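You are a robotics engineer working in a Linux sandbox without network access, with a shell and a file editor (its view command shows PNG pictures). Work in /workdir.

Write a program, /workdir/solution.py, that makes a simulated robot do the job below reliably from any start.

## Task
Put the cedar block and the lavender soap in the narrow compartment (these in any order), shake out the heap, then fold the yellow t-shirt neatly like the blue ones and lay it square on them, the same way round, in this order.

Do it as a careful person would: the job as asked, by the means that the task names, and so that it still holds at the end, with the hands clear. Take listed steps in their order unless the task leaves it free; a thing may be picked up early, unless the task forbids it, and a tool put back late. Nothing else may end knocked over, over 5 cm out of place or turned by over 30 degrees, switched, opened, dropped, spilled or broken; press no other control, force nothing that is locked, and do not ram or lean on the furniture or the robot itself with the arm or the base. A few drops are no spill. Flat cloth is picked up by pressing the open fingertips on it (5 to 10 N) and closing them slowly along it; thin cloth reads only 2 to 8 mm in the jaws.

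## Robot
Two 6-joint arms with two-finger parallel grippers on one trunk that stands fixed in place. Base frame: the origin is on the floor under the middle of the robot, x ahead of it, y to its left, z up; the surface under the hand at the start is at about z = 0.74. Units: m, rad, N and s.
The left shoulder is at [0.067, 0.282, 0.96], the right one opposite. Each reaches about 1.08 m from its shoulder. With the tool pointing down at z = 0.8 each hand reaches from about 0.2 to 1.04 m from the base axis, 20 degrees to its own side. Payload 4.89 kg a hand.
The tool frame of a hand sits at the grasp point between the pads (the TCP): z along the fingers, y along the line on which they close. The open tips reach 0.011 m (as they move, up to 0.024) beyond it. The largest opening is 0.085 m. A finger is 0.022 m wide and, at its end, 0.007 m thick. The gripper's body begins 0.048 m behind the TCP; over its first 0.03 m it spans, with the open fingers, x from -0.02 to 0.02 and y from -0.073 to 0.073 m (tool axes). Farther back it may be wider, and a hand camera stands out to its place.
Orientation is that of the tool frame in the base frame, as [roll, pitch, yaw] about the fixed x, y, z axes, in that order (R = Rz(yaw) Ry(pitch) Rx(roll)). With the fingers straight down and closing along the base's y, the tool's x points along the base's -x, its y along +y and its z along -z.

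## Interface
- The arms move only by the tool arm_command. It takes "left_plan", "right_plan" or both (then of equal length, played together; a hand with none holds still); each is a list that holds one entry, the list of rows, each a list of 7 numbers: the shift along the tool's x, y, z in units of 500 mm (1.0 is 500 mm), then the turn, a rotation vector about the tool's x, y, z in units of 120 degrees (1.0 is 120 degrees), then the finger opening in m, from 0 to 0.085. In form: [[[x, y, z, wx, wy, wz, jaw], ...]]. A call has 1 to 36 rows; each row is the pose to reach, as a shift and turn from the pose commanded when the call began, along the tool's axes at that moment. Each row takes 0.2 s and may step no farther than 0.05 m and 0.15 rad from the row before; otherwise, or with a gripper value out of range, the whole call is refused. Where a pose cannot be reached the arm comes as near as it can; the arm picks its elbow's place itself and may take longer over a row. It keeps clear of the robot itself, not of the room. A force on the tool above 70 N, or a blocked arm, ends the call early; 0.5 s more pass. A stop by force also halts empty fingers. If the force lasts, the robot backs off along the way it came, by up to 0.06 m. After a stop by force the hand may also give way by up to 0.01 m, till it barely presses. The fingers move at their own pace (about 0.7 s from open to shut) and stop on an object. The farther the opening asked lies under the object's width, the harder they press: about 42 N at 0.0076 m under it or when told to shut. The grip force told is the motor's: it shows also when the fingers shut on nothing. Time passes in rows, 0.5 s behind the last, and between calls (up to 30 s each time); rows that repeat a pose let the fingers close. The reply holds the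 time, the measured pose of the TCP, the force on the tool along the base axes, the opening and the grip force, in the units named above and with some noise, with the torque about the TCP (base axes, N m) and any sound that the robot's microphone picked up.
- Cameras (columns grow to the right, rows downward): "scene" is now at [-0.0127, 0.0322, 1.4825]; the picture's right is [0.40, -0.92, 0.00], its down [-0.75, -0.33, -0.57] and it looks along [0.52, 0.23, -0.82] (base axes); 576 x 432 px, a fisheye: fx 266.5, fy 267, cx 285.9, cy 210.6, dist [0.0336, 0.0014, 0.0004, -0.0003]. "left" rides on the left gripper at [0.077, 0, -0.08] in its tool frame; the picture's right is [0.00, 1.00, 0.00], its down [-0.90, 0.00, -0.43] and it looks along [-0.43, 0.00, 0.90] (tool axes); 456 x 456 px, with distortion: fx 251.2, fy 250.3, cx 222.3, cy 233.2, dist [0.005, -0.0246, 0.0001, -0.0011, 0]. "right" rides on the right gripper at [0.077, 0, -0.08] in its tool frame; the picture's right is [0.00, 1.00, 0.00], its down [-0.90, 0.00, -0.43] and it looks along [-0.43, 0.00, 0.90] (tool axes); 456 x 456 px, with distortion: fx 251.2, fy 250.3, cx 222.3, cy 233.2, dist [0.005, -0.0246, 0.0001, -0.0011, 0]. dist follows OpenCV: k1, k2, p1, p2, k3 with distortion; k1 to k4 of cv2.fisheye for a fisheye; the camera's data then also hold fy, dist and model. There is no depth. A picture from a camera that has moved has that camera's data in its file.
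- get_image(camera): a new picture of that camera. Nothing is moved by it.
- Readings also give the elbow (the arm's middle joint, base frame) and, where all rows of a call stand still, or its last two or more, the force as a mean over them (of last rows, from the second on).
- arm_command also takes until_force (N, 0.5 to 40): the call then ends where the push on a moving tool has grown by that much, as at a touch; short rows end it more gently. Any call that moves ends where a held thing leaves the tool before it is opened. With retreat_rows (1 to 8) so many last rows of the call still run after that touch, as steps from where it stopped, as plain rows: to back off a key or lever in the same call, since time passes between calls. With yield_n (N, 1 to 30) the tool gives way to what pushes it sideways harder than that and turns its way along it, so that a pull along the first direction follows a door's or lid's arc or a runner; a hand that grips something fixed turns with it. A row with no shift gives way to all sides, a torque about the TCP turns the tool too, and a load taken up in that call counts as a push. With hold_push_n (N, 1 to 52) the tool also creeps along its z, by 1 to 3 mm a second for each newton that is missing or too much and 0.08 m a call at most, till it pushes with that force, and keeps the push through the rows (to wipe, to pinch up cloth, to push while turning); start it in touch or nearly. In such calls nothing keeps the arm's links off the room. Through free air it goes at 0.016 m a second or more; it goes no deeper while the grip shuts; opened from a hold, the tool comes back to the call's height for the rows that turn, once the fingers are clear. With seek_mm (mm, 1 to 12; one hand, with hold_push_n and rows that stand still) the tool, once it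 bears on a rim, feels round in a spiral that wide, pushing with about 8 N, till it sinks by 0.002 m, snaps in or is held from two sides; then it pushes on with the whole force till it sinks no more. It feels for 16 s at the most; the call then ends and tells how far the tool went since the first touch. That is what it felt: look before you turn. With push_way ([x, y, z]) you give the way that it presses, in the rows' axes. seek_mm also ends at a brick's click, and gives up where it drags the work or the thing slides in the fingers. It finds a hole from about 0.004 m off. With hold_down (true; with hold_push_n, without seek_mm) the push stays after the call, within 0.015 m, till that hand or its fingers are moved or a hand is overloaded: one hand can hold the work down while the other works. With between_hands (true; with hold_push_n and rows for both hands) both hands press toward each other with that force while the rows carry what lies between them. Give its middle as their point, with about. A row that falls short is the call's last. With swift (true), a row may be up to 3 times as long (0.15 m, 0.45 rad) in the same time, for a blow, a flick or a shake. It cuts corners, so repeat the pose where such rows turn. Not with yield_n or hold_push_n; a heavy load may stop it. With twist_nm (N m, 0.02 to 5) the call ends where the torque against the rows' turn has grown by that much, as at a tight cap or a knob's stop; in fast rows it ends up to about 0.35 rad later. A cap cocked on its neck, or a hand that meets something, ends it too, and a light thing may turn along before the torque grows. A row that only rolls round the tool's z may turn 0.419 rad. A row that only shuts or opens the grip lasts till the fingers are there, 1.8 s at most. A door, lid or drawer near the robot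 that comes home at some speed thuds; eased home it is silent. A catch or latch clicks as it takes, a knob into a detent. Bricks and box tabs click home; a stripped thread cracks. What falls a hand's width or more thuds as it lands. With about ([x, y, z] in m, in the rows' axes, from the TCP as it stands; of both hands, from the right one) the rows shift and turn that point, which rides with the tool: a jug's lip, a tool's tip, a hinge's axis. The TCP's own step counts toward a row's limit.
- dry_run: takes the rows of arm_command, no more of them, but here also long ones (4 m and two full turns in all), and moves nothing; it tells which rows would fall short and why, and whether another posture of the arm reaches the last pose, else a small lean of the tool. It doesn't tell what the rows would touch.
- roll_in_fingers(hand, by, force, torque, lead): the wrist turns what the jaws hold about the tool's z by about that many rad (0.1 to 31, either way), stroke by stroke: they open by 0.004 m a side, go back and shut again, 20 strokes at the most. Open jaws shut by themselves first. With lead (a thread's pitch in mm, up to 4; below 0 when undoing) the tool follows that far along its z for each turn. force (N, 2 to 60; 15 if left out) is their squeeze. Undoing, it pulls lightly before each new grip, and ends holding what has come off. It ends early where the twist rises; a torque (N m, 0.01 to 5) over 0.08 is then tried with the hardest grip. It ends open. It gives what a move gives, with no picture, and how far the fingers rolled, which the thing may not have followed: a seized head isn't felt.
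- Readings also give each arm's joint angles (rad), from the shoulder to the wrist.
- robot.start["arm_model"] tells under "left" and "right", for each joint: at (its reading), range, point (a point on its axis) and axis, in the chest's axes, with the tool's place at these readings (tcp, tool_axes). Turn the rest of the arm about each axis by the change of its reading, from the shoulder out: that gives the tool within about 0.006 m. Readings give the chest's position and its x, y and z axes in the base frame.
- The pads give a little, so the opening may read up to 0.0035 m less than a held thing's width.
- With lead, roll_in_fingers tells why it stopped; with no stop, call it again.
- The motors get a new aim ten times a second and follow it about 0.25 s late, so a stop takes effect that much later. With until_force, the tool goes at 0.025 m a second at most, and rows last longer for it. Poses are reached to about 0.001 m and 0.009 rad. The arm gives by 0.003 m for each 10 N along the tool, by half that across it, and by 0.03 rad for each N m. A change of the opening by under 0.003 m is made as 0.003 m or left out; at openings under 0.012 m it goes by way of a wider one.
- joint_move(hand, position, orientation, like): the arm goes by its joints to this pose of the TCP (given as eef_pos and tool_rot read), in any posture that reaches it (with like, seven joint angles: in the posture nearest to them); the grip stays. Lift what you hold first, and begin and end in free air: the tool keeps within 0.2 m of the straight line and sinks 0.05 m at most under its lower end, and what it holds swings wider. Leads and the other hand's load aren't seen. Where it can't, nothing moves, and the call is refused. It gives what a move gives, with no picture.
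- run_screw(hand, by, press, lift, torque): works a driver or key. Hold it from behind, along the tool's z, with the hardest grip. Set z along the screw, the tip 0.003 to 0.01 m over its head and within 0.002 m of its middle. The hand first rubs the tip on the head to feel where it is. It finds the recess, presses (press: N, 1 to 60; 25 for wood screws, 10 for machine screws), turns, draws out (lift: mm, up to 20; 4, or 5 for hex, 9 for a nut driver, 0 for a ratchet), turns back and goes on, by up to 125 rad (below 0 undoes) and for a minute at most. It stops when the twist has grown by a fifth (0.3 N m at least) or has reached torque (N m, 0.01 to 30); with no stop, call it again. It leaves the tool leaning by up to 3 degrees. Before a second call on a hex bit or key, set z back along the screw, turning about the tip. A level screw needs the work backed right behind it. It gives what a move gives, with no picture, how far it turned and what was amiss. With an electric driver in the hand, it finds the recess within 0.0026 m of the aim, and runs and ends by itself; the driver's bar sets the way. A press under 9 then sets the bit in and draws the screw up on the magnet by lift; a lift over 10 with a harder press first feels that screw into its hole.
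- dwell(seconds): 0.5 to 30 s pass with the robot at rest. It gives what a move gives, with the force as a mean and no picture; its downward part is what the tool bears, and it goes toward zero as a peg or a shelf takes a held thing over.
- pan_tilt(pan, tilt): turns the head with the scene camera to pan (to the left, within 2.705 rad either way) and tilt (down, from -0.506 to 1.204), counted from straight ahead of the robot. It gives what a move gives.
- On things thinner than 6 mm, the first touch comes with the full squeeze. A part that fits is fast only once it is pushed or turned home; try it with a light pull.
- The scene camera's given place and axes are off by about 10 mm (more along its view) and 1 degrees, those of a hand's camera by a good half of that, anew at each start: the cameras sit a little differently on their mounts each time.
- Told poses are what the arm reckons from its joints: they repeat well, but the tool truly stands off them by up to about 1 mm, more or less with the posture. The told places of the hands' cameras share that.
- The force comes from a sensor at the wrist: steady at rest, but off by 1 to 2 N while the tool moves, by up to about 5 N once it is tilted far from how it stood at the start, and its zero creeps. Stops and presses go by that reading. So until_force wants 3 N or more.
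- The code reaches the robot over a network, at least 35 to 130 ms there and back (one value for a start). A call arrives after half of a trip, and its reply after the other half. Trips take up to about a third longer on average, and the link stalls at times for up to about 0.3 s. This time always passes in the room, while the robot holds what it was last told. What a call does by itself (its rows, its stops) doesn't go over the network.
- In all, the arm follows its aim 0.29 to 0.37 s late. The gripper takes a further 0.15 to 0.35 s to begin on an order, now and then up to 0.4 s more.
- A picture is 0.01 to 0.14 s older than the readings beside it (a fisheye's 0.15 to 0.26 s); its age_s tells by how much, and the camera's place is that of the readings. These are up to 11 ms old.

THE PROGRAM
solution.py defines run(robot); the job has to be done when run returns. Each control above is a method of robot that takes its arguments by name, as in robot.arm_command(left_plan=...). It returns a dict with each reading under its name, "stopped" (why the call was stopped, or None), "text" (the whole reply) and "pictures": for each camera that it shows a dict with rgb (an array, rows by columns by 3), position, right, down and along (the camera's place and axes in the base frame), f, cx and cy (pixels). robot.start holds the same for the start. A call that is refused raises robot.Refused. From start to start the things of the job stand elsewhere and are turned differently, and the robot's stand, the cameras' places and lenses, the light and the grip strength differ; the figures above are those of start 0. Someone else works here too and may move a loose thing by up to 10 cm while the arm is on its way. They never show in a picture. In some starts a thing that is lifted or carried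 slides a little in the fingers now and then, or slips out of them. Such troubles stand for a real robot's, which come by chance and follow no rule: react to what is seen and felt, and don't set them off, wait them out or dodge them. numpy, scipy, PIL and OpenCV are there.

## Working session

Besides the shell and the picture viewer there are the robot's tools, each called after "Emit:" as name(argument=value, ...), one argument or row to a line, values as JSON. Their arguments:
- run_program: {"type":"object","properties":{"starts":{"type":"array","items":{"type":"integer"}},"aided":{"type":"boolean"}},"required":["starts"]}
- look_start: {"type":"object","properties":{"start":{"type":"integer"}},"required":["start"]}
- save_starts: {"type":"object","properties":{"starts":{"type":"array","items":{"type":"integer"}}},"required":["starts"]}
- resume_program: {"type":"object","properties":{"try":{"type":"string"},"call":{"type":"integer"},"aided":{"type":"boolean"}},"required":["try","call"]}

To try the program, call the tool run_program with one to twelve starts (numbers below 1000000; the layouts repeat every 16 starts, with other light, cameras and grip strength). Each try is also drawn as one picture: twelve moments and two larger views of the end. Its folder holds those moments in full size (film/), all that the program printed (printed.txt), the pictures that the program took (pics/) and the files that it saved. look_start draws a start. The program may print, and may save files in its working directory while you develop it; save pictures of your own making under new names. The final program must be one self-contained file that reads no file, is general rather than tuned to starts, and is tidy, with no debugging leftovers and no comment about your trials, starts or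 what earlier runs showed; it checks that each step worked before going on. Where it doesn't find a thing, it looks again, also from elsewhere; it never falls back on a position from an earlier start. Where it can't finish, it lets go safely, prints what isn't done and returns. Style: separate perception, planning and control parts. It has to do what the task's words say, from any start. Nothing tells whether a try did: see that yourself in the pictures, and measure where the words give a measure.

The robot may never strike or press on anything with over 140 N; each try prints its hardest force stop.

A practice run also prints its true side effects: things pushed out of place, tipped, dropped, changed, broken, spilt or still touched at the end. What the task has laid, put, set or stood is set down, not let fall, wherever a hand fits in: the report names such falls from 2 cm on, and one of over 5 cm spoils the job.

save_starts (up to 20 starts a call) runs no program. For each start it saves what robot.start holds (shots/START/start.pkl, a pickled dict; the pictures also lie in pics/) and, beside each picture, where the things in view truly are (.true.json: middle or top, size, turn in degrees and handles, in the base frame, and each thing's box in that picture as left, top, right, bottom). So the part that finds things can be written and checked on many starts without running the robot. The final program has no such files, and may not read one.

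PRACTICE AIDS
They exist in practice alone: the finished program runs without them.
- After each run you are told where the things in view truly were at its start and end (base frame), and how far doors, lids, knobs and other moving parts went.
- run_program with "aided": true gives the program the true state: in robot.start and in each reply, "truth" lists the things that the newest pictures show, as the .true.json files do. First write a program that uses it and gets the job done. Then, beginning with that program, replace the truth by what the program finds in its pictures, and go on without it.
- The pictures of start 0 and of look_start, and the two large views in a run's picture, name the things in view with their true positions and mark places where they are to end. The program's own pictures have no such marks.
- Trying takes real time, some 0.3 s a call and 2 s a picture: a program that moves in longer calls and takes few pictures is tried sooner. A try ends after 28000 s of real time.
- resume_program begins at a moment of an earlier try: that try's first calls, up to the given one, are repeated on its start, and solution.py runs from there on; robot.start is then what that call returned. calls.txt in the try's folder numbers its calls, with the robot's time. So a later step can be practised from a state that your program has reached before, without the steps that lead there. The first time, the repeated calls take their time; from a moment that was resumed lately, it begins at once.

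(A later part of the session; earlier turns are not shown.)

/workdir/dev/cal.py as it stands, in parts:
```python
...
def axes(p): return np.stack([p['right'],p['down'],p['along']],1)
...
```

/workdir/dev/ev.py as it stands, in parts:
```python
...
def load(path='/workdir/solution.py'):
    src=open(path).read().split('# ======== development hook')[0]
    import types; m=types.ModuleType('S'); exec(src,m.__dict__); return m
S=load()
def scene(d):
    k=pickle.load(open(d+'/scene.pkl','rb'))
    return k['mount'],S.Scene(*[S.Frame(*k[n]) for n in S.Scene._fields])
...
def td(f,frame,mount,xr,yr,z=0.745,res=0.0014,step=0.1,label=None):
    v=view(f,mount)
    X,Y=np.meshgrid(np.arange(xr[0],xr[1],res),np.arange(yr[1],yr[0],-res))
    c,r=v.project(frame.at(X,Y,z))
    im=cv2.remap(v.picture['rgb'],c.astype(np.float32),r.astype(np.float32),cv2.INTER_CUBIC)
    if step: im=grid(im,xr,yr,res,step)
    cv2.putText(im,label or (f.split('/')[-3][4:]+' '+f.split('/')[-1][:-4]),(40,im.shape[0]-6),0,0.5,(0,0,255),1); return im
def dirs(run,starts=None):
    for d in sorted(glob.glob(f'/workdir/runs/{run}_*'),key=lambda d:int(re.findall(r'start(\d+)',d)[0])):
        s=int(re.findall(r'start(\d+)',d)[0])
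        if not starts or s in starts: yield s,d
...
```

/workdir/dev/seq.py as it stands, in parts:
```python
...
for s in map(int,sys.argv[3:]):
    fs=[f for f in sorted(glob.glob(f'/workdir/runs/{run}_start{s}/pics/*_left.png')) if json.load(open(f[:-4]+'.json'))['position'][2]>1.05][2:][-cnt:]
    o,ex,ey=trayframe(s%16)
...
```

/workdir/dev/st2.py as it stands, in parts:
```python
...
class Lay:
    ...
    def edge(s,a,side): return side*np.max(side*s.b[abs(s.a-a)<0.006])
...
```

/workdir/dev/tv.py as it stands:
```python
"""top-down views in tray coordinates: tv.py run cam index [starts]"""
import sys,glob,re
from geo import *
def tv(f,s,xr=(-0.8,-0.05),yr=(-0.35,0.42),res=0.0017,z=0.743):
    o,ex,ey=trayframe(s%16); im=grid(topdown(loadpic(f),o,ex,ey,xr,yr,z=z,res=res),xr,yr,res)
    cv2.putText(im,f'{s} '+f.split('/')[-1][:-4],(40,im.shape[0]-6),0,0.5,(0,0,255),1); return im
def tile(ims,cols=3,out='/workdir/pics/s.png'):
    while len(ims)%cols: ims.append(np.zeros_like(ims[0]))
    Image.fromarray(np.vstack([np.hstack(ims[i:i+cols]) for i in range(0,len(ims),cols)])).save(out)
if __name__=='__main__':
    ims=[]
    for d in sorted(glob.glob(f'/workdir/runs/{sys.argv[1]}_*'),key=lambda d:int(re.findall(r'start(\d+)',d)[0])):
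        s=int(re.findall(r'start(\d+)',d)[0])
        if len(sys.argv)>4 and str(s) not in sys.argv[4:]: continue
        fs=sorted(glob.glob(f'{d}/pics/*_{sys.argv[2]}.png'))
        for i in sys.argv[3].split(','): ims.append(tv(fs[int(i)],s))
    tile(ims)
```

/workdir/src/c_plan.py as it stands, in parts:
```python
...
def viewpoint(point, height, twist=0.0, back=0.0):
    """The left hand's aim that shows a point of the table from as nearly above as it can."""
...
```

```bash
cd /workdir/src; cat b_see.py
```

```text
# ---------------------------------------------------------------------------------------------
# Perception
# ---------------------------------------------------------------------------------------------

# Tests on a pixel's red/green and blue/green ratios, each relative to that of the table top,
# and on its brightness.
COLOURS = {
    "yellow": lambda red, blue, light: (blue < 0.395 * (1 + red)) & (red < 1.17),
    "print": lambda red, blue, light: (red > np.interp(light, (160, 200), (1.22, 1.1))) & (blue < 1.05),
    "blue": lambda red, blue, light: (red < 0.87) & (blue > 1.14),
    "not wood": lambda red, blue, light: blue > 1.09,
    "glare": lambda red, blue, light: (blue > 1.12) & (light > 215),
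    "cedar block": lambda red, blue, light: (red > np.interp(light * (blue > 0.85), (160, 205), (1.19, 1.09))) & (blue < 1.12),
    "lavender soap": lambda red, blue, light: (red * blue > 1.24) & (blue > 1.2) & (red > 0.92),
}
WOOD = np.array([1.055, 0.84])      # the table top's ratios relative to those of grey


def hue(colours):
    return (colours[..., ::2] + 1.0) / (colours[..., 1:2] + 1.0)


def camera_axes(picture):
    return np.array([picture["right"], picture["down"], picture["along"]], float).T


def feature_rays(picture):
    """Directions in camera axes, and descriptors, of a hand camera's keypoints."""
    grey = cv2.createCLAHE(3.0, (6, 6)).apply(cv2.cvtColor(picture["rgb"], cv2.COLOR_RGB2GRAY))
    sift = cv2.SIFT_create(1500, contrastThreshold=0.015, enable_precise_upscale=True)
    keys, descriptors = sift.detectAndCompute(grey, None)
    lens = np.array([[picture["f"], 0, picture["cx"]], [0, picture["fy"], picture["cy"]], [0, 0, 1]])
    pixels = np.array([key.pt for key in keys]).reshape(-1, 1, 2)
    flat = cv2.undistortPoints(pixels, lens, np.array(picture["dist"], float)).reshape(-1, 2)
    rays = np.c_[flat, np.ones(len(flat))]
    return rays / np.linalg.norm(rays, axis=1, keepdims=True), descriptors


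def calibrate(pictures):
    """The shift and turn of a hand camera on its mount that make matched rays meet."""
    features = [feature_rays(picture) for picture in pictures]
    pairs, rays = [], []
    for i, j in itertools.combinations(range(len(pictures)), 2):
        for best, second in cv2.BFMatcher().knnMatch(features[i][1], features[j][1], k=2):
            if best.distance < 0.78 * second.distance:
                pairs.append((i, j))
                rays.append((features[i][0][best.queryIdx], features[j][0][best.trainIdx]))
    rays = np.array(rays)
    axes = np.array([camera_axes(picture) for picture in pictures])[np.array(pairs)]
    places = np.array([picture["position"] for picture in pictures])[np.array(pairs)]

    def misses(mount):
        """The angle by which the two rays of each match miss, and how far ahead they cross."""
        first, second = np.einsum("nkij,nkj->kni", axes @ turn(mount[3:]), rays)
        baseline = np.diff(places + axes @ mount[:3], axis=1)[:, 0]
        normal = np.cross(first, second)
        sine = np.linalg.norm(normal, axis=1) + 1e-9
        ranges = [np.sum(np.cross(baseline, ray) * normal, axis=1) / sine ** 2 for ray in (second, first)]
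        return np.sum(baseline * normal, axis=1) / sine / (np.hypot(*ranges) + 1e-9), np.minimum(*ranges)

    mount, spread = np.zeros(6), np.array([0.004] * 3 + [0.007] * 3)
    for gate in (0.04, 0.012, 0.005):
        miss, ahead = misses(mount)
        good = (np.abs(miss) < gate) & (ahead > 0.15) & (ahead < 2)
        mount = least_squares(lambda m: np.r_[misses(m)[0][good] / 0.002, m / spread], mount,
                              loss="soft_l1", x_scale=spread).x
    return mount


class View:
    """A picture with its camera's corrected place and the table's colour in it."""

    def __init__(self, picture, mount=np.zeros(6)):
        self.picture = picture
        self.position = picture["position"] + camera_axes(picture) @ mount[:3]
        self.axes = camera_axes(picture) @ turn(mount[3:])
        self.balance = self.table_hue()

    def table_hue(self):
        if self.picture["model"] == "fisheye":      # the table is the brighter half of what lies ahead
            ahead = self.colours(Grid(BASE, (0.4, 1.0), (-0.3, 0.5), 0.01).points(TABLE)).reshape(-1, 3)
            guess = np.median(hue(ahead[ahead[:, 1] >= np.median(ahead[:, 1])]), axis=0)
        else:                                       # the grey gripper is the darkest part of the lowest rows
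            lowest = self.picture["rgb"][-60:].reshape(-1, 3)
            guess = hue(lowest[lowest[:, 1] <= np.percentile(lowest[:, 1], 30)].mean(axis=0)) * WOOD
        pixels = self.picture["rgb"][::2, ::2].reshape(-1, 3)
        wood = np.all(np.abs(hue(pixels) - guess) < 0.06, axis=1) & (pixels[:, 1] > 120) & (pixels[:, 0] < 253)
        return np.median(hue(pixels[wood]), axis=0) if wood.sum() > 500 else guess

    def project(self, points):
        x, y, z = np.moveaxis((points - self.position) @ self.axes, -1, 0)
        k = self.picture["dist"]
        if self.picture["model"] == "fisheye":
            radius = np.hypot(x, y) + 1e-12
            angle = np.arctan2(radius, z)
            scale = angle * np.polyval([k[3], k[2], k[1], k[0], 1], angle ** 2) / radius
            u, v = x * scale, y * scale
        else:
            x, y = x / np.maximum(z, 1e-4), y / np.maximum(z, 1e-4)
            square = np.minimum(x * x + y * y, 2.5)
            scale = np.polyval([k[4], k[1], k[0], 1], square)
            u = x * scale + 2 * k[2] * x * y + k[3] * (square + 2 * x * x)
            v = y * scale + 2 * k[3] * x * y + k[2] * (square + 2 * y * y)
        return self.picture["f"] * u + self.picture["cx"], self.picture["fy"] * v + self.picture["cy"]

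    def colours(self, points):
        """The colours seen at a grid of points; black outside the picture."""
        columns, rows = (np.clip(pixel, -9, 9999).astype(np.float32) for pixel in self.project(points))
        seen = cv2.remap(self.picture["rgb"], columns, rows, cv2.INTER_LINEAR)
        return cv2.GaussianBlur(seen.astype(float), (0, 0), 0.8)

    def shows(self, colour, points):
        seen = self.colours(points)
        red, blue = np.moveaxis(hue(seen) / self.balance, -1, 0)
        return COLOURS[colour](red, blue, seen[..., 1]) & (seen[..., 1] > 55)

    def behind_fingers(self, points):
        """Whether a hand's open fingers may hide these points from its camera."""
        x, y, z = np.moveaxis((points - self.position) @ self.axes, -1, 0)
        return (np.abs(x) > 0.25 * z) & (y > 0.16 * z + 0.7 * np.maximum(np.abs(x) - 0.55 * z, 0))


class Grid:
    """A level raster, to see a part of the table as from straight above."""

    def __init__(self, frame, xs, ys, pitch=0.002):
        self.x, self.y = np.meshgrid(np.arange(*xs, pitch), np.arange(*ys, pitch))
        self.frame, self.pitch = frame, pitch

    def points(self, z):
        return self.frame.at(self.x, self.y, z)

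    def mask(self, views, colour, heights):
        """The cells that have this colour in all of the views and at all of the heights."""
        return np.all([view.shows(colour, self.points(z)) for view in views for z in heights], axis=0)

    def blobs(self, mask, thinnest=0.006):
        """The mask's patches with their holes filled, largest first."""
        brush = np.ones((round(thinnest / self.pitch) | 1,) * 2, np.uint8)
        mask = cv2.morphologyEx(mask.astype(np.uint8), cv2.MORPH_OPEN, brush)
        contours = cv2.findContours(mask, cv2.RETR_EXTERNAL, cv2.CHAIN_APPROX_NONE)[0]
        flat = self.points(TABLE)
        return [Blob(flat[cv2.drawContours(np.zeros_like(mask), [contour], 0, 1, -1) > 0],
                     flat[contour[:, 0, 1], contour[:, 0, 0]], self.pitch)
                for contour in sorted(contours, key=cv2.contourArea, reverse=True)[:12]]


class Blob:
    """A patch of one colour: its cells and its outline, in the base frame."""

    def __init__(self, cells, outline, pitch):
        self.cells, self.outline, self.pitch = cells, outline, pitch
        self.area = len(cells) * pitch ** 2
        self.middle = cells.mean(axis=0)

    def box(self):
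        """The smallest rectangle round it, x along its length."""
        centre, size, degrees = cv2.minAreaRect(self.outline[:, :2].astype(np.float32))
        angle = np.radians(degrees + 90 * (size[1] > size[0]))
        return Frame(centre, angle, np.sort(size)[::-1] + self.pitch / 2)

    def hull(self):
        """Indices of the outline's convex corners, in the outline's order."""
        return np.sort(cv2.convexHull(self.outline[:, :2].astype(np.float32), returnPoints=False)[:, 0])

    def nearest(self, point):
        return self.outline[np.argmin(np.linalg.norm(self.outline - point, axis=1))]

    def distance(self, points):
        """Distance from the outline."""
        return np.linalg.norm(np.asarray(points)[..., None, :2] - self.outline[:, :2], axis=-1).min(axis=-1)


class Scene(namedtuple("Scene", "pile tray compartment edge")):
    """The frames of the things that stay where they are."""

    def floor_at(self, point):
        if self.pile.distance(point) < 0:
            return PILE_TOP
        return TRAY_FLOOR if self.tray.distance(point) < 0 else TABLE


def convex_patches(mask, sure):
    """The mask's small patches that have a fair share of sure cells, filled out to their convex hulls."""
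    filled = np.zeros(mask.shape, bool)
    solid = cv2.morphologyEx(mask.astype(np.uint8), cv2.MORPH_OPEN, np.ones((3, 3)))
    for contour in cv2.findContours(solid, cv2.RETR_EXTERNAL, cv2.CHAIN_APPROX_SIMPLE)[0]:
        if 12 < max(cv2.boundingRect(contour)[2:]) < 100:
            patch = cv2.fillConvexPoly(np.zeros_like(solid), cv2.convexHull(contour), 1) > 0
            filled |= patch & (sure[patch].mean() > 0.1)
    return filled


def find_roughly(view):
    """Middles of the yellow heap and of the blue pile beside it, from the head camera."""
    grid = Grid(BASE, (0.2, 1.15), (-0.6, 0.6), 0.004)
    heaps = [blob for blob in grid.blobs(grid.mask([view], "yellow", [TRAY_RIM]), 0.03) if blob.area > 0.012]
    piles = [blob for blob in grid.blobs(grid.mask([view], "blue", [PILE_TOP]), 0.03) if 0.025 < blob.area < 0.08]
    if not heaps or not piles:
        return None
    return heaps[0].middle, min(piles, key=lambda blob: np.linalg.norm(blob.middle - heaps[0].middle)).middle


def find_pile(view, near):
    """The top shirt of the blue pile, y toward its collar."""
    grid = Grid(Frame(near, 0.0), (-0.25, 0.25), (-0.25, 0.25), 0.001)
    boxes = [blob.box() for blob in grid.blobs(grid.mask([view], "blue", [PILE_TOP - 0.004]), 0.011)]
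    if not boxes or not (0.15 < boxes[0].size[1] and boxes[0].size[0] < 0.28):
        return None
    pile = Frame(boxes[0].origin, boxes[0].angle - np.pi / 2, boxes[0].size[::-1])
    top = Grid(pile, (-0.05, 0.05), (0.022 - pile.size[1] / 2, pile.size[1] / 2 - 0.022))
    shade = np.log(view.colours(top.points(PILE_TOP))[..., 1] + 1)
    seams = (shade - cv2.GaussianBlur(shade, (0, 0), 3)) ** 2
    collar_ahead = seams[top.y > 0.04].mean() > seams[top.y < -0.04].mean()
    return pile if collar_ahead else pile.shifted(0, 0, np.pi)


def find_tray(view, pile):
    """The tray's outer rectangle, y from the narrow compartment to the wide one, and the narrow one."""
    grid = Grid(pile, (-0.25, 0.25), (-0.28, 0.28), 0.001)
    mask = grid.mask([view], "not wood", [TRAY_FLOOR]) & ~view.behind_fingers(grid.points(TRAY_FLOOR))
    floors = grid.blobs(mask, 0.011)
    wide = [blob for blob in floors if blob.area > 0.04 and pile.distance(blob.middle) < 0]
    narrow = [blob for blob in floors if 0.2 < blob.box().size[0] < 0.3 and 0.03 < blob.box().size[1] < 0.08]
    if not wide or not narrow:
        return None
    floor = Blob(wide[0].cells, np.vstack([wide[0].outline, narrow[0].outline]), grid.pitch).box()
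    if abs(floor.size[1] - narrow[0].box().size[0]) > 0.012 or floor.size[0] > 0.36:
        return None
    angle = floor.angle + np.pi * ((wide[0].middle - narrow[0].middle) @ floor.ex < 0) - np.pi / 2
    tray = Frame(floor.origin, angle, floor.size[::-1] + 2 * TRAY_WALL)
    # The divider hides a strip of the narrow floor; its top edge shows where that floor ends.
    seen_to = np.percentile(tray.local(narrow[0].outline)[:, 1], 80)
    eye = tray.local(view.position)[1]
    ends = seen_to + max(eye - seen_to, 0) * (TRAY_RIM - TRAY_FLOOR) / (view.position[2] - TRAY_FLOOR)
    begins = -floor.size[0] / 2
    return tray, Frame(tray.at(0, (begins + ends) / 2), angle, (floor.size[1], ends - begins))


def find_table_edge(view, tray):
    """Axes on the table's near edge: x along it, zero at the tray's middle, and y into the table."""
    grid = Grid(tray, (-0.62, -0.16), (-0.36, -0.13))
    green = view.colours(grid.points(TABLE))[..., 1]
    rise = np.clip(green[2:] - green[:-2], 0, 20) * (cv2.erode(green, np.ones((9, 9)))[1:-1] > 80)
    xs, columns = grid.x[0], np.arange(green.shape[1])

    def strength(line):
        rows = np.round((np.polyval(line, xs) - grid.y[1, 0]) / grid.pitch).astype(int)
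        return rise[np.clip(rows, 0, len(rise) - 1), columns].mean()

    line = max(itertools.product(np.arange(-0.14, 0.14, 0.005), np.arange(-0.3, -0.15, 0.002)), key=strength)
    return tray.shifted(0, line[1], np.arctan(line[0])) if strength(line) > 5 else None


def find_block(view, name, scene, near, reach):
    """The footprint of a block within reach of a point: what its top and its foot have in common."""
    grid = Grid(Frame(near, 0.0), (-reach, reach), (-reach, reach), 0.001)
    along, inward = np.moveaxis(scene.edge.local(grid.points(TABLE)), -1, 0)
    footprint = (inward > 0.004) & (along < scene.tray.size[0] / 2)
    on_wood = scene.tray.distance(grid.points(TABLE)) > 0
    for z in scene.floor_at(near) + np.array([0.003, BLOCK_HEIGHT - 0.002]):
        coloured = grid.mask([view], name, [z])
        shining = grid.mask([view], "glare", [z]) & on_wood & (name == "lavender soap")
        footprint &= convex_patches(coloured | shining, coloured)
    for blob in grid.blobs(footprint, 0.008):
        box = blob.box()
        if 0.043 < box.size[0] < 0.066 and 0.016 < box.size[1] < 0.048 and blob.area > 0.65 * box.size.prod():
            return box
    return None


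def find_shirt(views, scene):
    """The yellow shirt on the table. Several views from different sides trim off what stands high."""
    grid = Grid(scene.edge, (-0.74, -0.1), (-0.04, 0.6))
    mask = grid.mask(views, "yellow", [TABLE + 0.005]) & (scene.tray.distance(grid.points(TABLE)) > 0.006)
    blobs = grid.blobs(mask)
    return blobs[0] if blobs and blobs[0].area > 0.012 else None


def find_packet(view, pile):
    """The yellow shirt on the pile."""
    grid = Grid(pile, (-0.2, 0.2), (-0.22, 0.22))
    blobs = grid.blobs(grid.mask([view], "yellow", [PILE_TOP + 0.012]), 0.014)
    return blobs[0] if blobs and blobs[0].area > 0.012 else None


def find_print(view, shirt, height=TABLE + 0.005):
    """The middle of the print on the shirt's front, if it can be seen."""
    grid = Grid(Frame(shirt.middle, 0.0), (-0.25, 0.25), (-0.25, 0.25))
    for spot in grid.blobs(grid.mask([view], "print", [height]), 0.01):
        if spot.area < 0.004 and np.linalg.norm(shirt.cells - spot.middle, axis=1).min() < 0.004:
            return spot.middle
    return None


def find_pose(shirt, pitch=0.005):
    """The axes, from hem to neck, in which the flat shirt's shape fits best; None unless it lies open."""
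    def drawn(points, size):
        line, body = np.zeros((2, size, size), np.float32)
        polygon = [np.round(points[:, :2] / pitch + size / 2).astype(np.int32)]
        return cv2.polylines(line, polygon, True, 1), cv2.fillPoly(body, polygon, 1)

    def fit(angle):
        line, body = drawn(Frame((0, 0), angle).shifted(-SHIRT_LENGTH / 2, 0).at(*shape.T), 120)
        score = (cv2.matchTemplate(near_edge, line, cv2.TM_CCORR) / line.sum()
                 + cv2.matchTemplate(cloth, body, cv2.TM_CCORR) / cloth.sum())
        _, best, _, place = cv2.minMaxLoc(score)
        return best, Frame(shirt.middle[:2] + (np.array(place) - 25) * pitch, angle).shifted(-SHIRT_LENGTH / 2, 0)

    if shirt.area < 0.1:
        return None
    shape = np.vstack([HALF_SHIRT, HALF_SHIRT[::-1] * [1, -1]])
    edge, cloth = drawn(shirt.outline - shirt.middle, 170)
    near_edge = np.exp(-0.2 * cv2.distanceTransform(np.uint8(edge == 0), cv2.DIST_L2, 3) ** 2)
    return max(map(fit, np.radians(np.arange(0, 360, 4))), key=lambda entry: entry[0])[1]


def likely_ends(shirt):
    """Pairs of points to hold the shirt up by, those most likely to open it first."""
    corners, pose = shirt.outline[shirt.hull()], find_pose(shirt)
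    ranked = sorted(itertools.combinations(corners, 2), key=lambda pair: -math.dist(*pair))
    if math.dist(*ranked[0]) > 0.36:    # drawn out, its far ends lie diagonally; hem and sides are 0.3 m long
        coarse = cv2.approxPolyDP(corners[:, None, :2].astype(np.float32), 0.03, True)[:, 0]
        coarse = [at_height(corner, TABLE) for corner in coarse]
        ranked = sorted(zip(coarse, np.roll(coarse, 1, axis=0)), key=lambda pair: abs(math.dist(*pair) - 0.3)) + ranked
    if pose:                            # open, it is best held by the cuffs, or else by the hem
        ranked = [[shirt.nearest(pose.at(x, side * y)) for side in (-1, 1)] for x, y in HALF_SHIRT[[3, 0]]] + ranked
    pairs = []
    for pair in ranked:
        is_new = all(max(min(math.dist(tip, end) for end in other) for tip in pair) > 0.08 for other in pairs)
        if is_new and math.dist(*pair) > 0.1:
            pairs.append(pair)

    def on_end(tip, other):
        depth, aside = Frame(tip, heading_of(other - tip)).local(shirt.cells).T
        cells = shirt.cells[(np.abs(depth - 0.018) < 0.002) & (np.abs(aside) < 0.04)]
        return cells.mean(axis=0) if len(cells) else tip

    return [sorted([on_end(*pair), on_end(*pair[::-1])], key=lambda point: -point[1]) for pair in pairs[:8]]


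def some(cells):
    if not len(cells):
        raise Trouble("a part of the shirt does not show")
    return cells


def full_length(y):
    """The length of the smooth shirt at this distance from its axis."""
    return SHIRT_LENGTH - np.interp(abs(y), (0, 0.052, 0.16), (0.012, 0, 0.05))


class Outline:
    """A shirt that lies with its collar end toward the tray, in its own axes: x from the hem, y across."""

    def __init__(self, blob, edge):
        self.blob = blob
        self.place(edge)
        for _ in range(3):      # the hem and the sides next to it stand at right angles
            points = self.frame.local(blob.outline) @ [1, 1j]
            chords = (np.roll(points, 4) - np.roll(points, -4))[points.real < 0.12]
            self.place(self.frame.shifted(0, 0, np.angle(np.sum(chords ** 4)) / 4))
        self.neck = self.find_neck()

    def place(self, frame):
        """Takes these axes, moved along their x to the hem."""
        x, y = frame.local(self.blob.cells).T
        lanes = np.linspace(*np.percentile(y[x < x.min() + 0.15], [15, 85]), 15)
        hem = np.median([x[np.abs(y - lane) < 0.003].min(initial=1.0) for lane in lanes])
        self.frame, self.x, self.y = frame.shifted(hem, 0), x - hem, y
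        self.length = self.x.max()

    def centre_on_neck(self, unfolded):
        """Lays the x axis through the middles of neck and hem, the latter reckoned from the unfolded sides."""
        hem = self.frame.at(0, np.mean([self.flank(side) - side * HALF_BODY for side in unfolded]))
        self.place(Frame(hem, self.frame.angle if self.neck is None else heading_of(self.neck - hem)))
        return self

    def centre_on_sides(self):
        """Lays the x axis midway between the two sides."""
        stations = np.linspace(0.04, self.length - 0.06, 20)
        slope, offset = np.polyfit(stations, [(self.side(x, -1) + self.side(x, 1)) / 2 for x in stations], 1)
        self.place(self.frame.shifted(0, offset, np.arctan(slope)))
        return self

    def side(self, x, side):
        """The y of the near (-1) or far (1) edge."""
        return side * np.max(side * some(self.y[np.abs(self.x - x) < 0.004]))

    def flank(self, side):
        """The y of a side next to the hem."""
        return np.median([self.side(x, side) for x in np.linspace(0.04, 0.1, 7)])

    def lane(self, y, beyond=0.0):
        """The x of the cells at this y."""
        return some(self.x[(np.abs(self.y - y) < 0.003) & (self.x > beyond)])

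    def top(self, y):
        """The x of the upper edge, at the lower side of a finger's width."""
        return min(self.lane(y + aside).max() for aside in (-0.006, 0, 0.006))

    def width(self, x):
        return self.side(x, 1) - self.side(x, -1)

    def axis(self):
        return (self.flank(-1) + self.flank(1)) / 2

    def shortfall(self, side):
        """How much a half of the shirt is shorter than it would be without pleats."""
        lanes = side * np.array([0.052, 0.08, 0.11])
        return np.mean([full_length(y) - np.ptp(self.lane(self.axis() + y, -1.0)) for y in lanes])

    def is_straight(self, side):
        """Whether a side runs straight from the hem to the shoulder, with no sleeve standing out."""
        xs = np.linspace(0.04, 0.35, 16)
        ys = [self.side(x, side) for x in xs]
        return np.ptp(ys - np.polyval(np.polyfit(xs, ys, 1), xs)) < 0.02

    def lies_askew(self):
        """Whether the shirt lies open, but not with its neck the way of these axes."""
        pose = find_pose(self.blob)
        return pose is not None and abs(wrap(pose.angle - self.frame.angle)) > 0.6

    def expect(self, narrowest, widest):
        """Makes sure that the shirt lies at its full length, and that its body is of such a width."""
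        widths = [self.width(x) for x in (0.1, 0.16, 0.22)]
        if self.length < SHIRT_LENGTH - 0.04 or min(widths) < narrowest or np.median(widths) > widest:
            raise Trouble("the shirt does not lie as it should for the next fold")
        return self

    def shows_hem(self):
        """Whether the end away from the tray is straight, square to the sides and as wide as the hem."""
        if self.length < 0.18 or not 0.2 < self.width(0.08) < 0.345:
            return False
        hem = [self.lane(self.flank(-1) + y, -1.0).min() for y in np.linspace(0.05, 0.19, 7)]
        near = [self.side(x, -1) - self.flank(-1) for x in (0.05, 0.07, 0.09)]
        return np.abs(hem).max() < 0.025 and np.abs(near).max() < 0.012

    def find_neck(self):
        """The point between the two tips of the neckline, if they show at the outline's end."""
        corners = self.blob.outline[self.blob.hull()]
        for first, second in zip(corners, np.roll(corners, -1, axis=0)):
            middle, chord = (first + second) / 2, second - first
            if (0.075 < abs(chord @ self.frame.ey) < 0.14 and abs(chord @ self.frame.ex) < 0.04
                    and self.frame.local(middle)[0] > self.length - 0.025
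                    and np.linalg.norm(self.blob.outline - middle, axis=1).min() > 0.006):
                return middle
        return None


def packet_faults(view, pile):
    """What keeps the yellow shirt on the pile from being neat, in words."""
    packet = find_packet(view, pile)
    if packet is None:
        return ["is not on the pile"]
    points = pile.local(packet.outline)
    beyond = np.array([-points.min(axis=0), points.max(axis=0)]) - (pile.size / 2 + PILE_ROUNDING)
    spot = find_print(view, packet, PILE_TOP + 0.025)
    checks = {f"sticks out by {beyond.max():.3f} m": beyond.max() > 0.016,
              f"ends {-beyond.min():.3f} m short of an edge": beyond.min() < -0.025,
              "is not square": packet.area < 0.8 * np.ptp(points, axis=0).prod(),
              "does not show its front in the middle": spot is None or abs(pile.local(spot)[0]) > 0.025}
    return [fault for fault, found in checks.items() if found]


def shoulder_width(shirt, frame, side):
    """From the neckline's tip to the fold beside it, in a shirt that lies roughly along these axes."""
    x, y = (frame.local(shirt.cells) * [1, side]).T
    tip = np.argmax(np.where((y > -0.014) & (y < 0.085), x, -np.inf))
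    edge = [y[np.abs(x - x[tip] + down) < 0.003].max(initial=y[tip]) for down in (0.05, 0.06, 0.07)]
    return np.median(edge) - y[tip]
```

```bash
cd /workdir; ls; ls tries 2>/dev/null | tail -20; cat dev/fs.py; cat dev/fin.py; cat dev/mv.py
```

```text
dev
pics
runs
shots
solution.py
src
start0
"""fs.py RUN starts: the left pictures taken while folding the sides (before near, trim, before far, trim, strip)"""
from ev import *
ims=[]
for s,d in dirs(sys.argv[1],[int(a) for a in sys.argv[2:]]):
    m,sc=scene(d); fs=sorted(glob.glob(d+'/pics/*_left.png'),key=lambda f:int(f.split('/')[-1].split('_')[0]))
    ps=[loadpic(f) for f in fs]
    on=[f for f,p in zip(fs,ps) if sc.edge.local(p['position'])[0]<-0.17]
    for f in on[-5:]: ims.append(td(f,sc.edge,m,(-0.68,-0.12),(-0.06,0.46),res=0.0016,step=0))
tile(ims,5)
"""fin.py RUN [start[:k]]: k-th strip view and packet, per start"""
from ev import *
import json
ims=[]
def num(f): return int(f.split('/')[-1].split('_')[0])
for a in sys.argv[2:] or [str(s) for s,_ in dirs(sys.argv[1])]:
    s,k=(a.split(':')+['0'])[:2]; d=f'/workdir/runs/{sys.argv[1]}_start{s}'
    m,sc=scene(d); fs=sorted(glob.glob(d+'/pics/*_left.png'),key=num)
    def at(p,h):
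        w=S.viewpoint(p,h); P=w.tip+w.axes@S.CAMERA
        return [f for f in fs if num(f)>40 and np.linalg.norm(np.array(json.load(open(f[:-4]+'.json'))['position'])-P)<0.012]
    pk=[f for f in at(sc.pile.origin,0.4) if S.find_packet(view(f,m),sc.pile)]
    if not pk: continue
    pk=pk[min(int(k),len(pk)-1)]
    strip=[f for f in at(sc.edge.at(-0.39,0.13),0.42) if num(f)<num(pk)][-1]
    a=td(strip,sc.edge,m,(-0.66,-0.14),(-0.02,0.26),res=0.0014,step=0)
    b=td(pk,sc.pile,m,(-0.16,0.16),(-0.15,0.15),z=0.8,res=0.00086,step=0)
    x,y=sc.pile.size/2+0.005; cv2.rectangle(b,(int((0.16-x)/0.00086),int((0.15-y)/0.00086)),(int((0.16+x)/0.00086),int((0.15+y)/0.00086)),(255,0,0),1)
    ims.append(np.vstack([a[:,:370],b[:,:370]]))
tile(ims,4 if len(ims)>6 else 3)
"""mv.py RUN start:i,j,k ...: the views on which the moves were chosen (0 = the heap)"""
from ev import *
ims=[]
for a in sys.argv[2:]:
    s,idx=a.split(':'); d=f'/workdir/runs/{sys.argv[1]}_start{s}'; m,sc=scene(d)
    fs=[f for f in sorted(glob.glob(d+'/pics/*_left.png'),key=lambda f:int(f.split('/')[-1].split('_')[0])) if int(f.split('/')[-1].split('_')[0])>20]
    want=S.viewpoint(sc.edge.at(-0.39,0.21),0.47); P=want.tip+want.axes@S.CAMERA
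    hi=[f for f in fs if np.linalg.norm(loadpic(f)['position']-P)<0.012]
    for i in idx.split(','):
        if int(i)<len(hi): ims.append(td(hi[int(i)],sc.edge,m,(-0.72,-0.1),(-0.04,0.53),res=0.0026,step=0,label=f'{s}:{i}'))
tile(ims,7)
```

```bash
cd /workdir/dev; python fs.py 020 145 144 146 148; grep -n "PRINT\|MOVE" ../runs/020_start157/log.txt | head -60
```

```text
37:   MOVE ends area 0.034 len 0.190 short 0.316 0.265 hem True front False neck False
59:   MOVE side area 0.080 len 0.255 short 0.157 0.194 hem True front False neck False
81:   MOVE ends area 0.057 len 0.371 short 0.273 0.041 hem False front False neck False
95:PRINT Trying again: a move was refused (row 1 steps farther than a row can; nothing moved)
105:   MOVE ends area 0.056 len 0.368 short 0.267 0.058 hem False front False neck False
119:PRINT Trying again: a move was refused (row 1 steps farther than a row can; nothing moved)
129:   MOVE ends area 0.056 len 0.371 short 0.263 0.113 hem False front False neck False
144:PRINT Trying again: a hand did not get to its place
154:   MOVE ends area 0.052 len 0.372 short 0.277 0.106 hem True front False neck False
178:   MOVE ends area 0.051 len 0.423 short 0.254 0.235 hem False front False neck False
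188:PRINT Trying again: the right hand holds no cloth
195:   MOVE ends
210:PRINT Trying again: the right hand holds no cloth
217:   MOVE ends area 0.039 len 0.168 short 0.316 0.241 hem False front False neck False
239:   MOVE ends area 0.059 len 0.381 short 0.279 0.045 hem True front False neck False
251:PRINT Trying again: stopped in row 8 (left hand): the held thing left the tool; the commanded pose is now the measured one
258:   MOVE ends area 0.044 len 0.186 short 0.244 0.284 hem True front False neck False
281:   MOVE side area 0.075 len 0.309 short 0.228 0.162 hem True front False neck False
290:PRINT Trying again: stopped in row 24 (right hand): the held thing left the tool; the commanded pose is now the measured one
297:   MOVE ends area 0.043 len 0.163 short 0.274 0.296 hem False front False neck False
321:   MOVE ends area 0.058 len 0.354 short 0.285 0.103 hem True front False neck False
345:   MOVE ends area 0.066 len 0.344 short 0.251 0.146 hem True front False neck False
356:PRINT Trying again: stopped in row 11 (left hand): the held thing left the tool; the commanded pose is now the measured one
363:   MOVE ends area 0.045 len 0.267 short 0.223 0.290 hem True front False neck False
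```

View /workdir/pics/s.png

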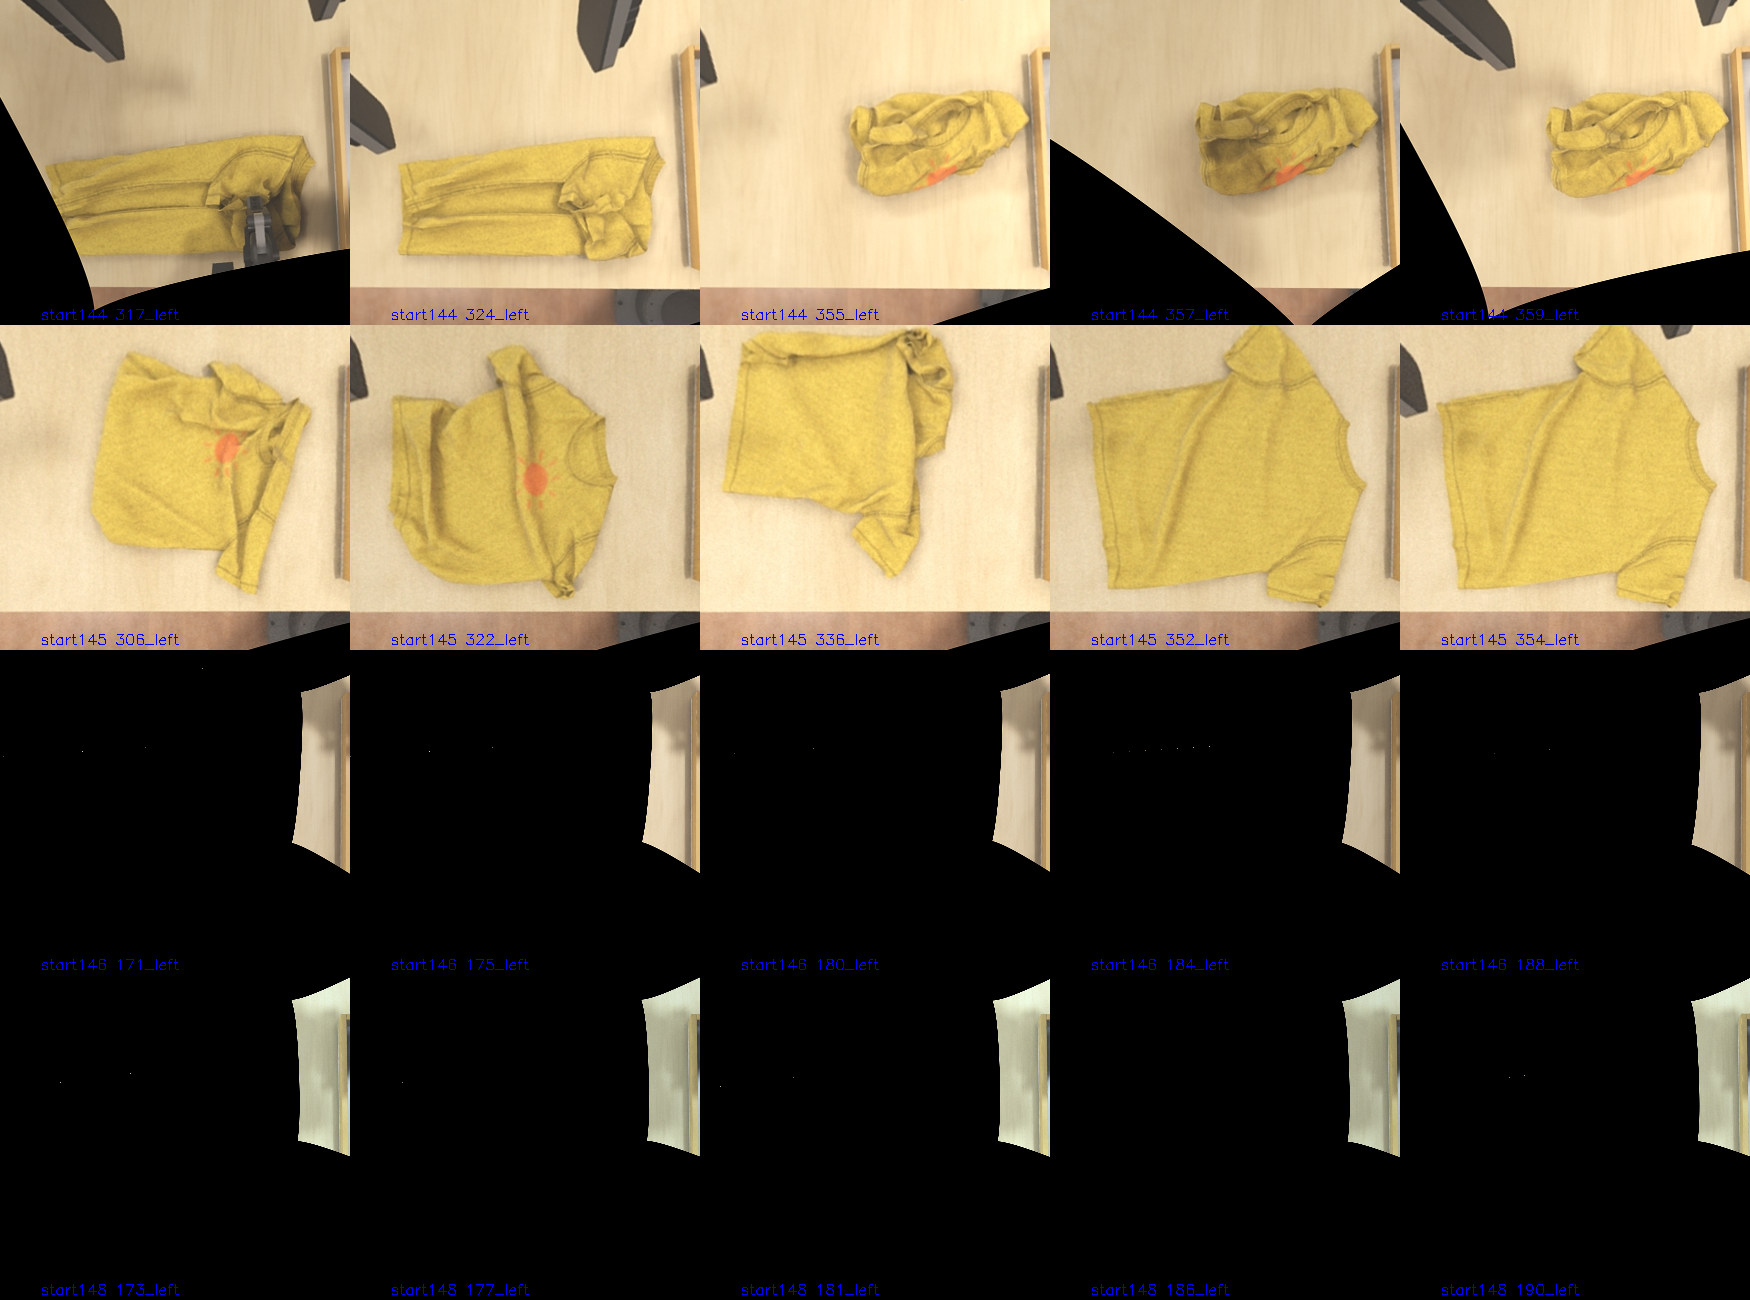

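```bash
cd /workdir/dev; cat > fs.py <<'E'
"""fs.py RUN:start[:k] ...: the left pictures taken while folding the sides (before near, trim, before far, trim, strip)"""
from ev import *
import json
ims=[]
def num(f): return int(f.split('/')[-1].split('_')[0])
for a in sys.argv[1:]:
    run,s,k=(a.split(':')+['0'])[:3]; d=f'/workdir/runs/{run}_start{s}'
    m,sc=scene(d); fs=sorted(glob.glob(d+'/pics/*_left.png'),key=num)
    def at(p,h):
        w=S.viewpoint(p,h); P=w.tip+w.axes@S.CAMERA
        return [f for f in fs if num(f)>40 and np.linalg.norm(np.array(json.load(open(f[:-4]+'.json'))['position'])-P)<0.012]
    st=at(sc.edge.at(-0.39,0.13),0.42); st=st[min(int(k),len(st)-1)]
    i=fs.index(st)
    for f in fs[i-4:i+1]: ims.append(td(f,sc.edge,m,(-0.44,-0.12),(-0.06,0.3),res=0.001,step=0))
tile(ims,5)
E
python fs.py 020:145 020:144 020:144:1 020:146; sed -n 85,96p ../runs/020_start157/log.txt;  sed -n 135,146p ../runs/020_start157/log.txt
```

```text
   TRUE shake_by_ends [-0.282  0.012  0.749] [-0.39   0.281  0.761] [-0.186  0.456  0.746] [-0.442  0.189  0.743] [-0.266  0.267  0.742] open 0.39 top 0.779 corners [-0.476  0.203] [-0.266  0.018] [-0.175  0.466] [-0.194  0.468]
   PINCH left [-0.45   0.208] twist 0.10 tilt 0.10 right [-0.278  0.048] twist 0.00 tilt 0.00
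t=207.3 real=1223 shake_by_ends n=20 {} l:[0.977 0.201 0.86 ] F[ 1. -0. -0.] gap 0.0340 r:[0.676 0.191 0.858] F[ 0. -0.  0.] gap 0.0364  
   ROOM 0.023 shake_by_ends
t=208.8 real=1230 shake_by_ends n=4 {} l:[0.947 0.199 0.749] F[ 1. -0.  0.] gap 0.0340 r:[0.711 0.191 0.748] F[ 0. -1. -0.] gap 0.0364  
   ROOM 0.022 shake_by_ends
t=210.7 real=1250 shake_by_ends n=6 {'hold_push_n': 7} l:[0.948 0.198 0.744] F[-1. -1.  7.] gap 0.0344 r:[0.711 0.191 0.742] F[-0. -0.  7.] gap 0.0364  
   ROOM 0.023 shake_by_ends
t=213.1 real=1281 shake_by_ends n=1 {'hold_push_n': 7} l:[0.948 0.199 0.746] F[2. 0. 8.] gap 0.0041 r:[0.713 0.19  0.744] F[ 1. -1.  6.] gap 0.0036  
   ROOM 0.003 shake_by_ends
PRINT Trying again: a move was refused (row 1 steps farther than a row can; nothing moved)
   ROOM 0.012 recover
t=272.5 real=1579 shake_by_ends n=20 {} l:[0.922 0.258 0.857] F[1. 0. 0.] gap 0.0332 r:[0.651 0.224 0.854] F[ 1. -1. -0.] gap 0.0372  
   ROOM 0.025 shake_by_ends
t=274.0 real=1587 shake_by_ends n=4 {} l:[0.893 0.254 0.748] F[1. 0. 2.] gap 0.0332 r:[0.68  0.228 0.748] F[ 0. -1.  0.] gap 0.0372  
   ROOM 0.026 shake_by_ends
t=275.9 real=1613 shake_by_ends n=6 {'hold_push_n': 7} l:[0.894 0.254 0.744] F[0. 0. 6.] gap 0.0332 r:[0.68  0.228 0.742] F[-0. -1.  6.] gap 0.0372  
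   ROOM 0.026 shake_by_ends
t=278.0 real=1652 shake_by_ends n=1 {'hold_push_n': 7} l:[0.894 0.253 0.745] F[ 2. -0.  7.] gap 0.0084 r:[0.68  0.229 0.743] F[0. 0. 7.] gap 0.0052  
   ROOM 0.012 shake_by_ends
t=279.6 real=1677 shake_by_ends n=15 {} l:[0.858 0.257 0.85 ] F[ 1. -0.  0.] gap 0.0080 r:[0.667 0.209 0.847] F[ 0.  0. -0.] gap 0.0041  ['left hand out of reach, approached as far as the arm can: row 4 (row 4: the arm would meet the other arm; short by 0.015 m and 0.07 rad)', 'right hand out of reach, approached as far as the arm can: row 4 (row 4: the arm would meet the other arm; short by 0.019 m and 0.035 rad)']
PRINT Trying again: a hand did not get to its place
   ROOM 0.012 recover
t=280.7 real=1691 recover n=2 {} l:[0.858 0.257 0.804] F[1. 0. 1.] gap 0.0080 r:[0.667 0.209 0.765] F[ 0. -1.  0.] gap 0.0041  ['left hand out of reach, approached as far as the arm can: row 2 (row 2: the arm would meet the other arm; short by 0.035 m and 0.0 rad)']
```

View /workdir/pics/s.png

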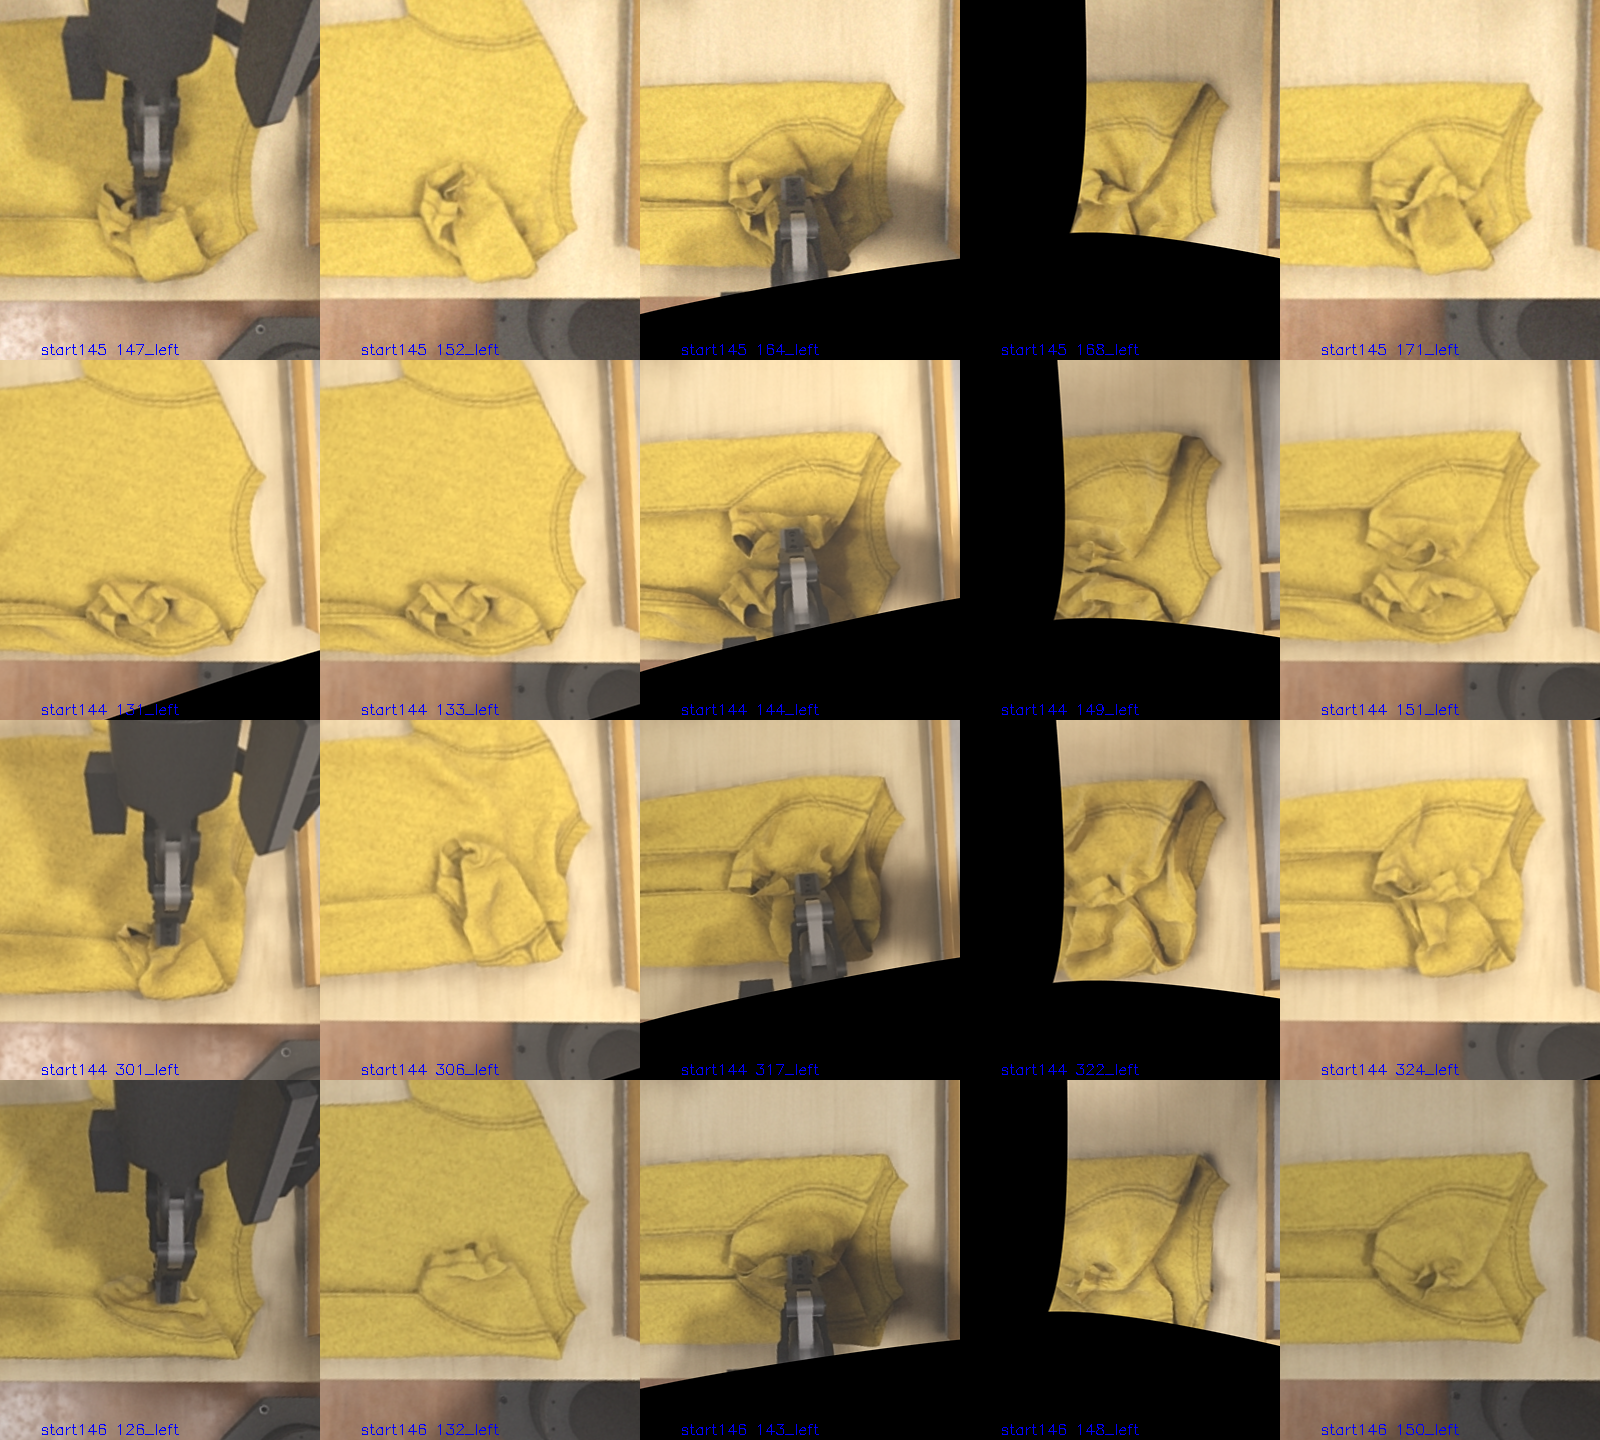

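```bash
cd /workdir/dev; cat > nf.py <<'E'
"""nf.py RUN[:start[:k]] ...: the near sleeve before and after the near fold"""
from ev import *
import json
ims=[]
def num(f): return int(f.split('/')[-1].split('_')[0])
items=[]
for a in sys.argv[1:]:
    items += [a] if ':' in a else [f'{a}:{s}' for s,_ in dirs(a)]
for a in items:
    run,s,k=(a.split(':')+['0'])[:3]; d=f'/workdir/runs/{run}_start{s}'
    try: m,sc=scene(d)
    except Exception: continue
    fs=sorted(glob.glob(d+'/pics/*_left.png'),key=num)
    def at(p,h):
        w=S.viewpoint(p,h); P=w.tip+w.axes@S.CAMERA
        return [f for f in fs if num(f)>40 and np.linalg.norm(np.array(json.load(open(f[:-4]+'.json'))['position'])-P)<0.012]
    st=at(sc.edge.at(-0.39,0.15),0.44)
    if not st: continue
    st=st[min(int(k),len(st)-1)]
    pre=[f for f in at(sc.edge.at(-0.39,0.2),0.44) if num(f)<num(st)]
    if not pre: continue
    ims.append(np.hstack([td(f,sc.edge,m,(-0.4,-0.13),(-0.04,0.22),res=0.0013,step=0) for f in (pre[-1],st)]))
tile(ims,4)
E
python nf.py 020 020:144:1 019
```

```text
(no output)
```

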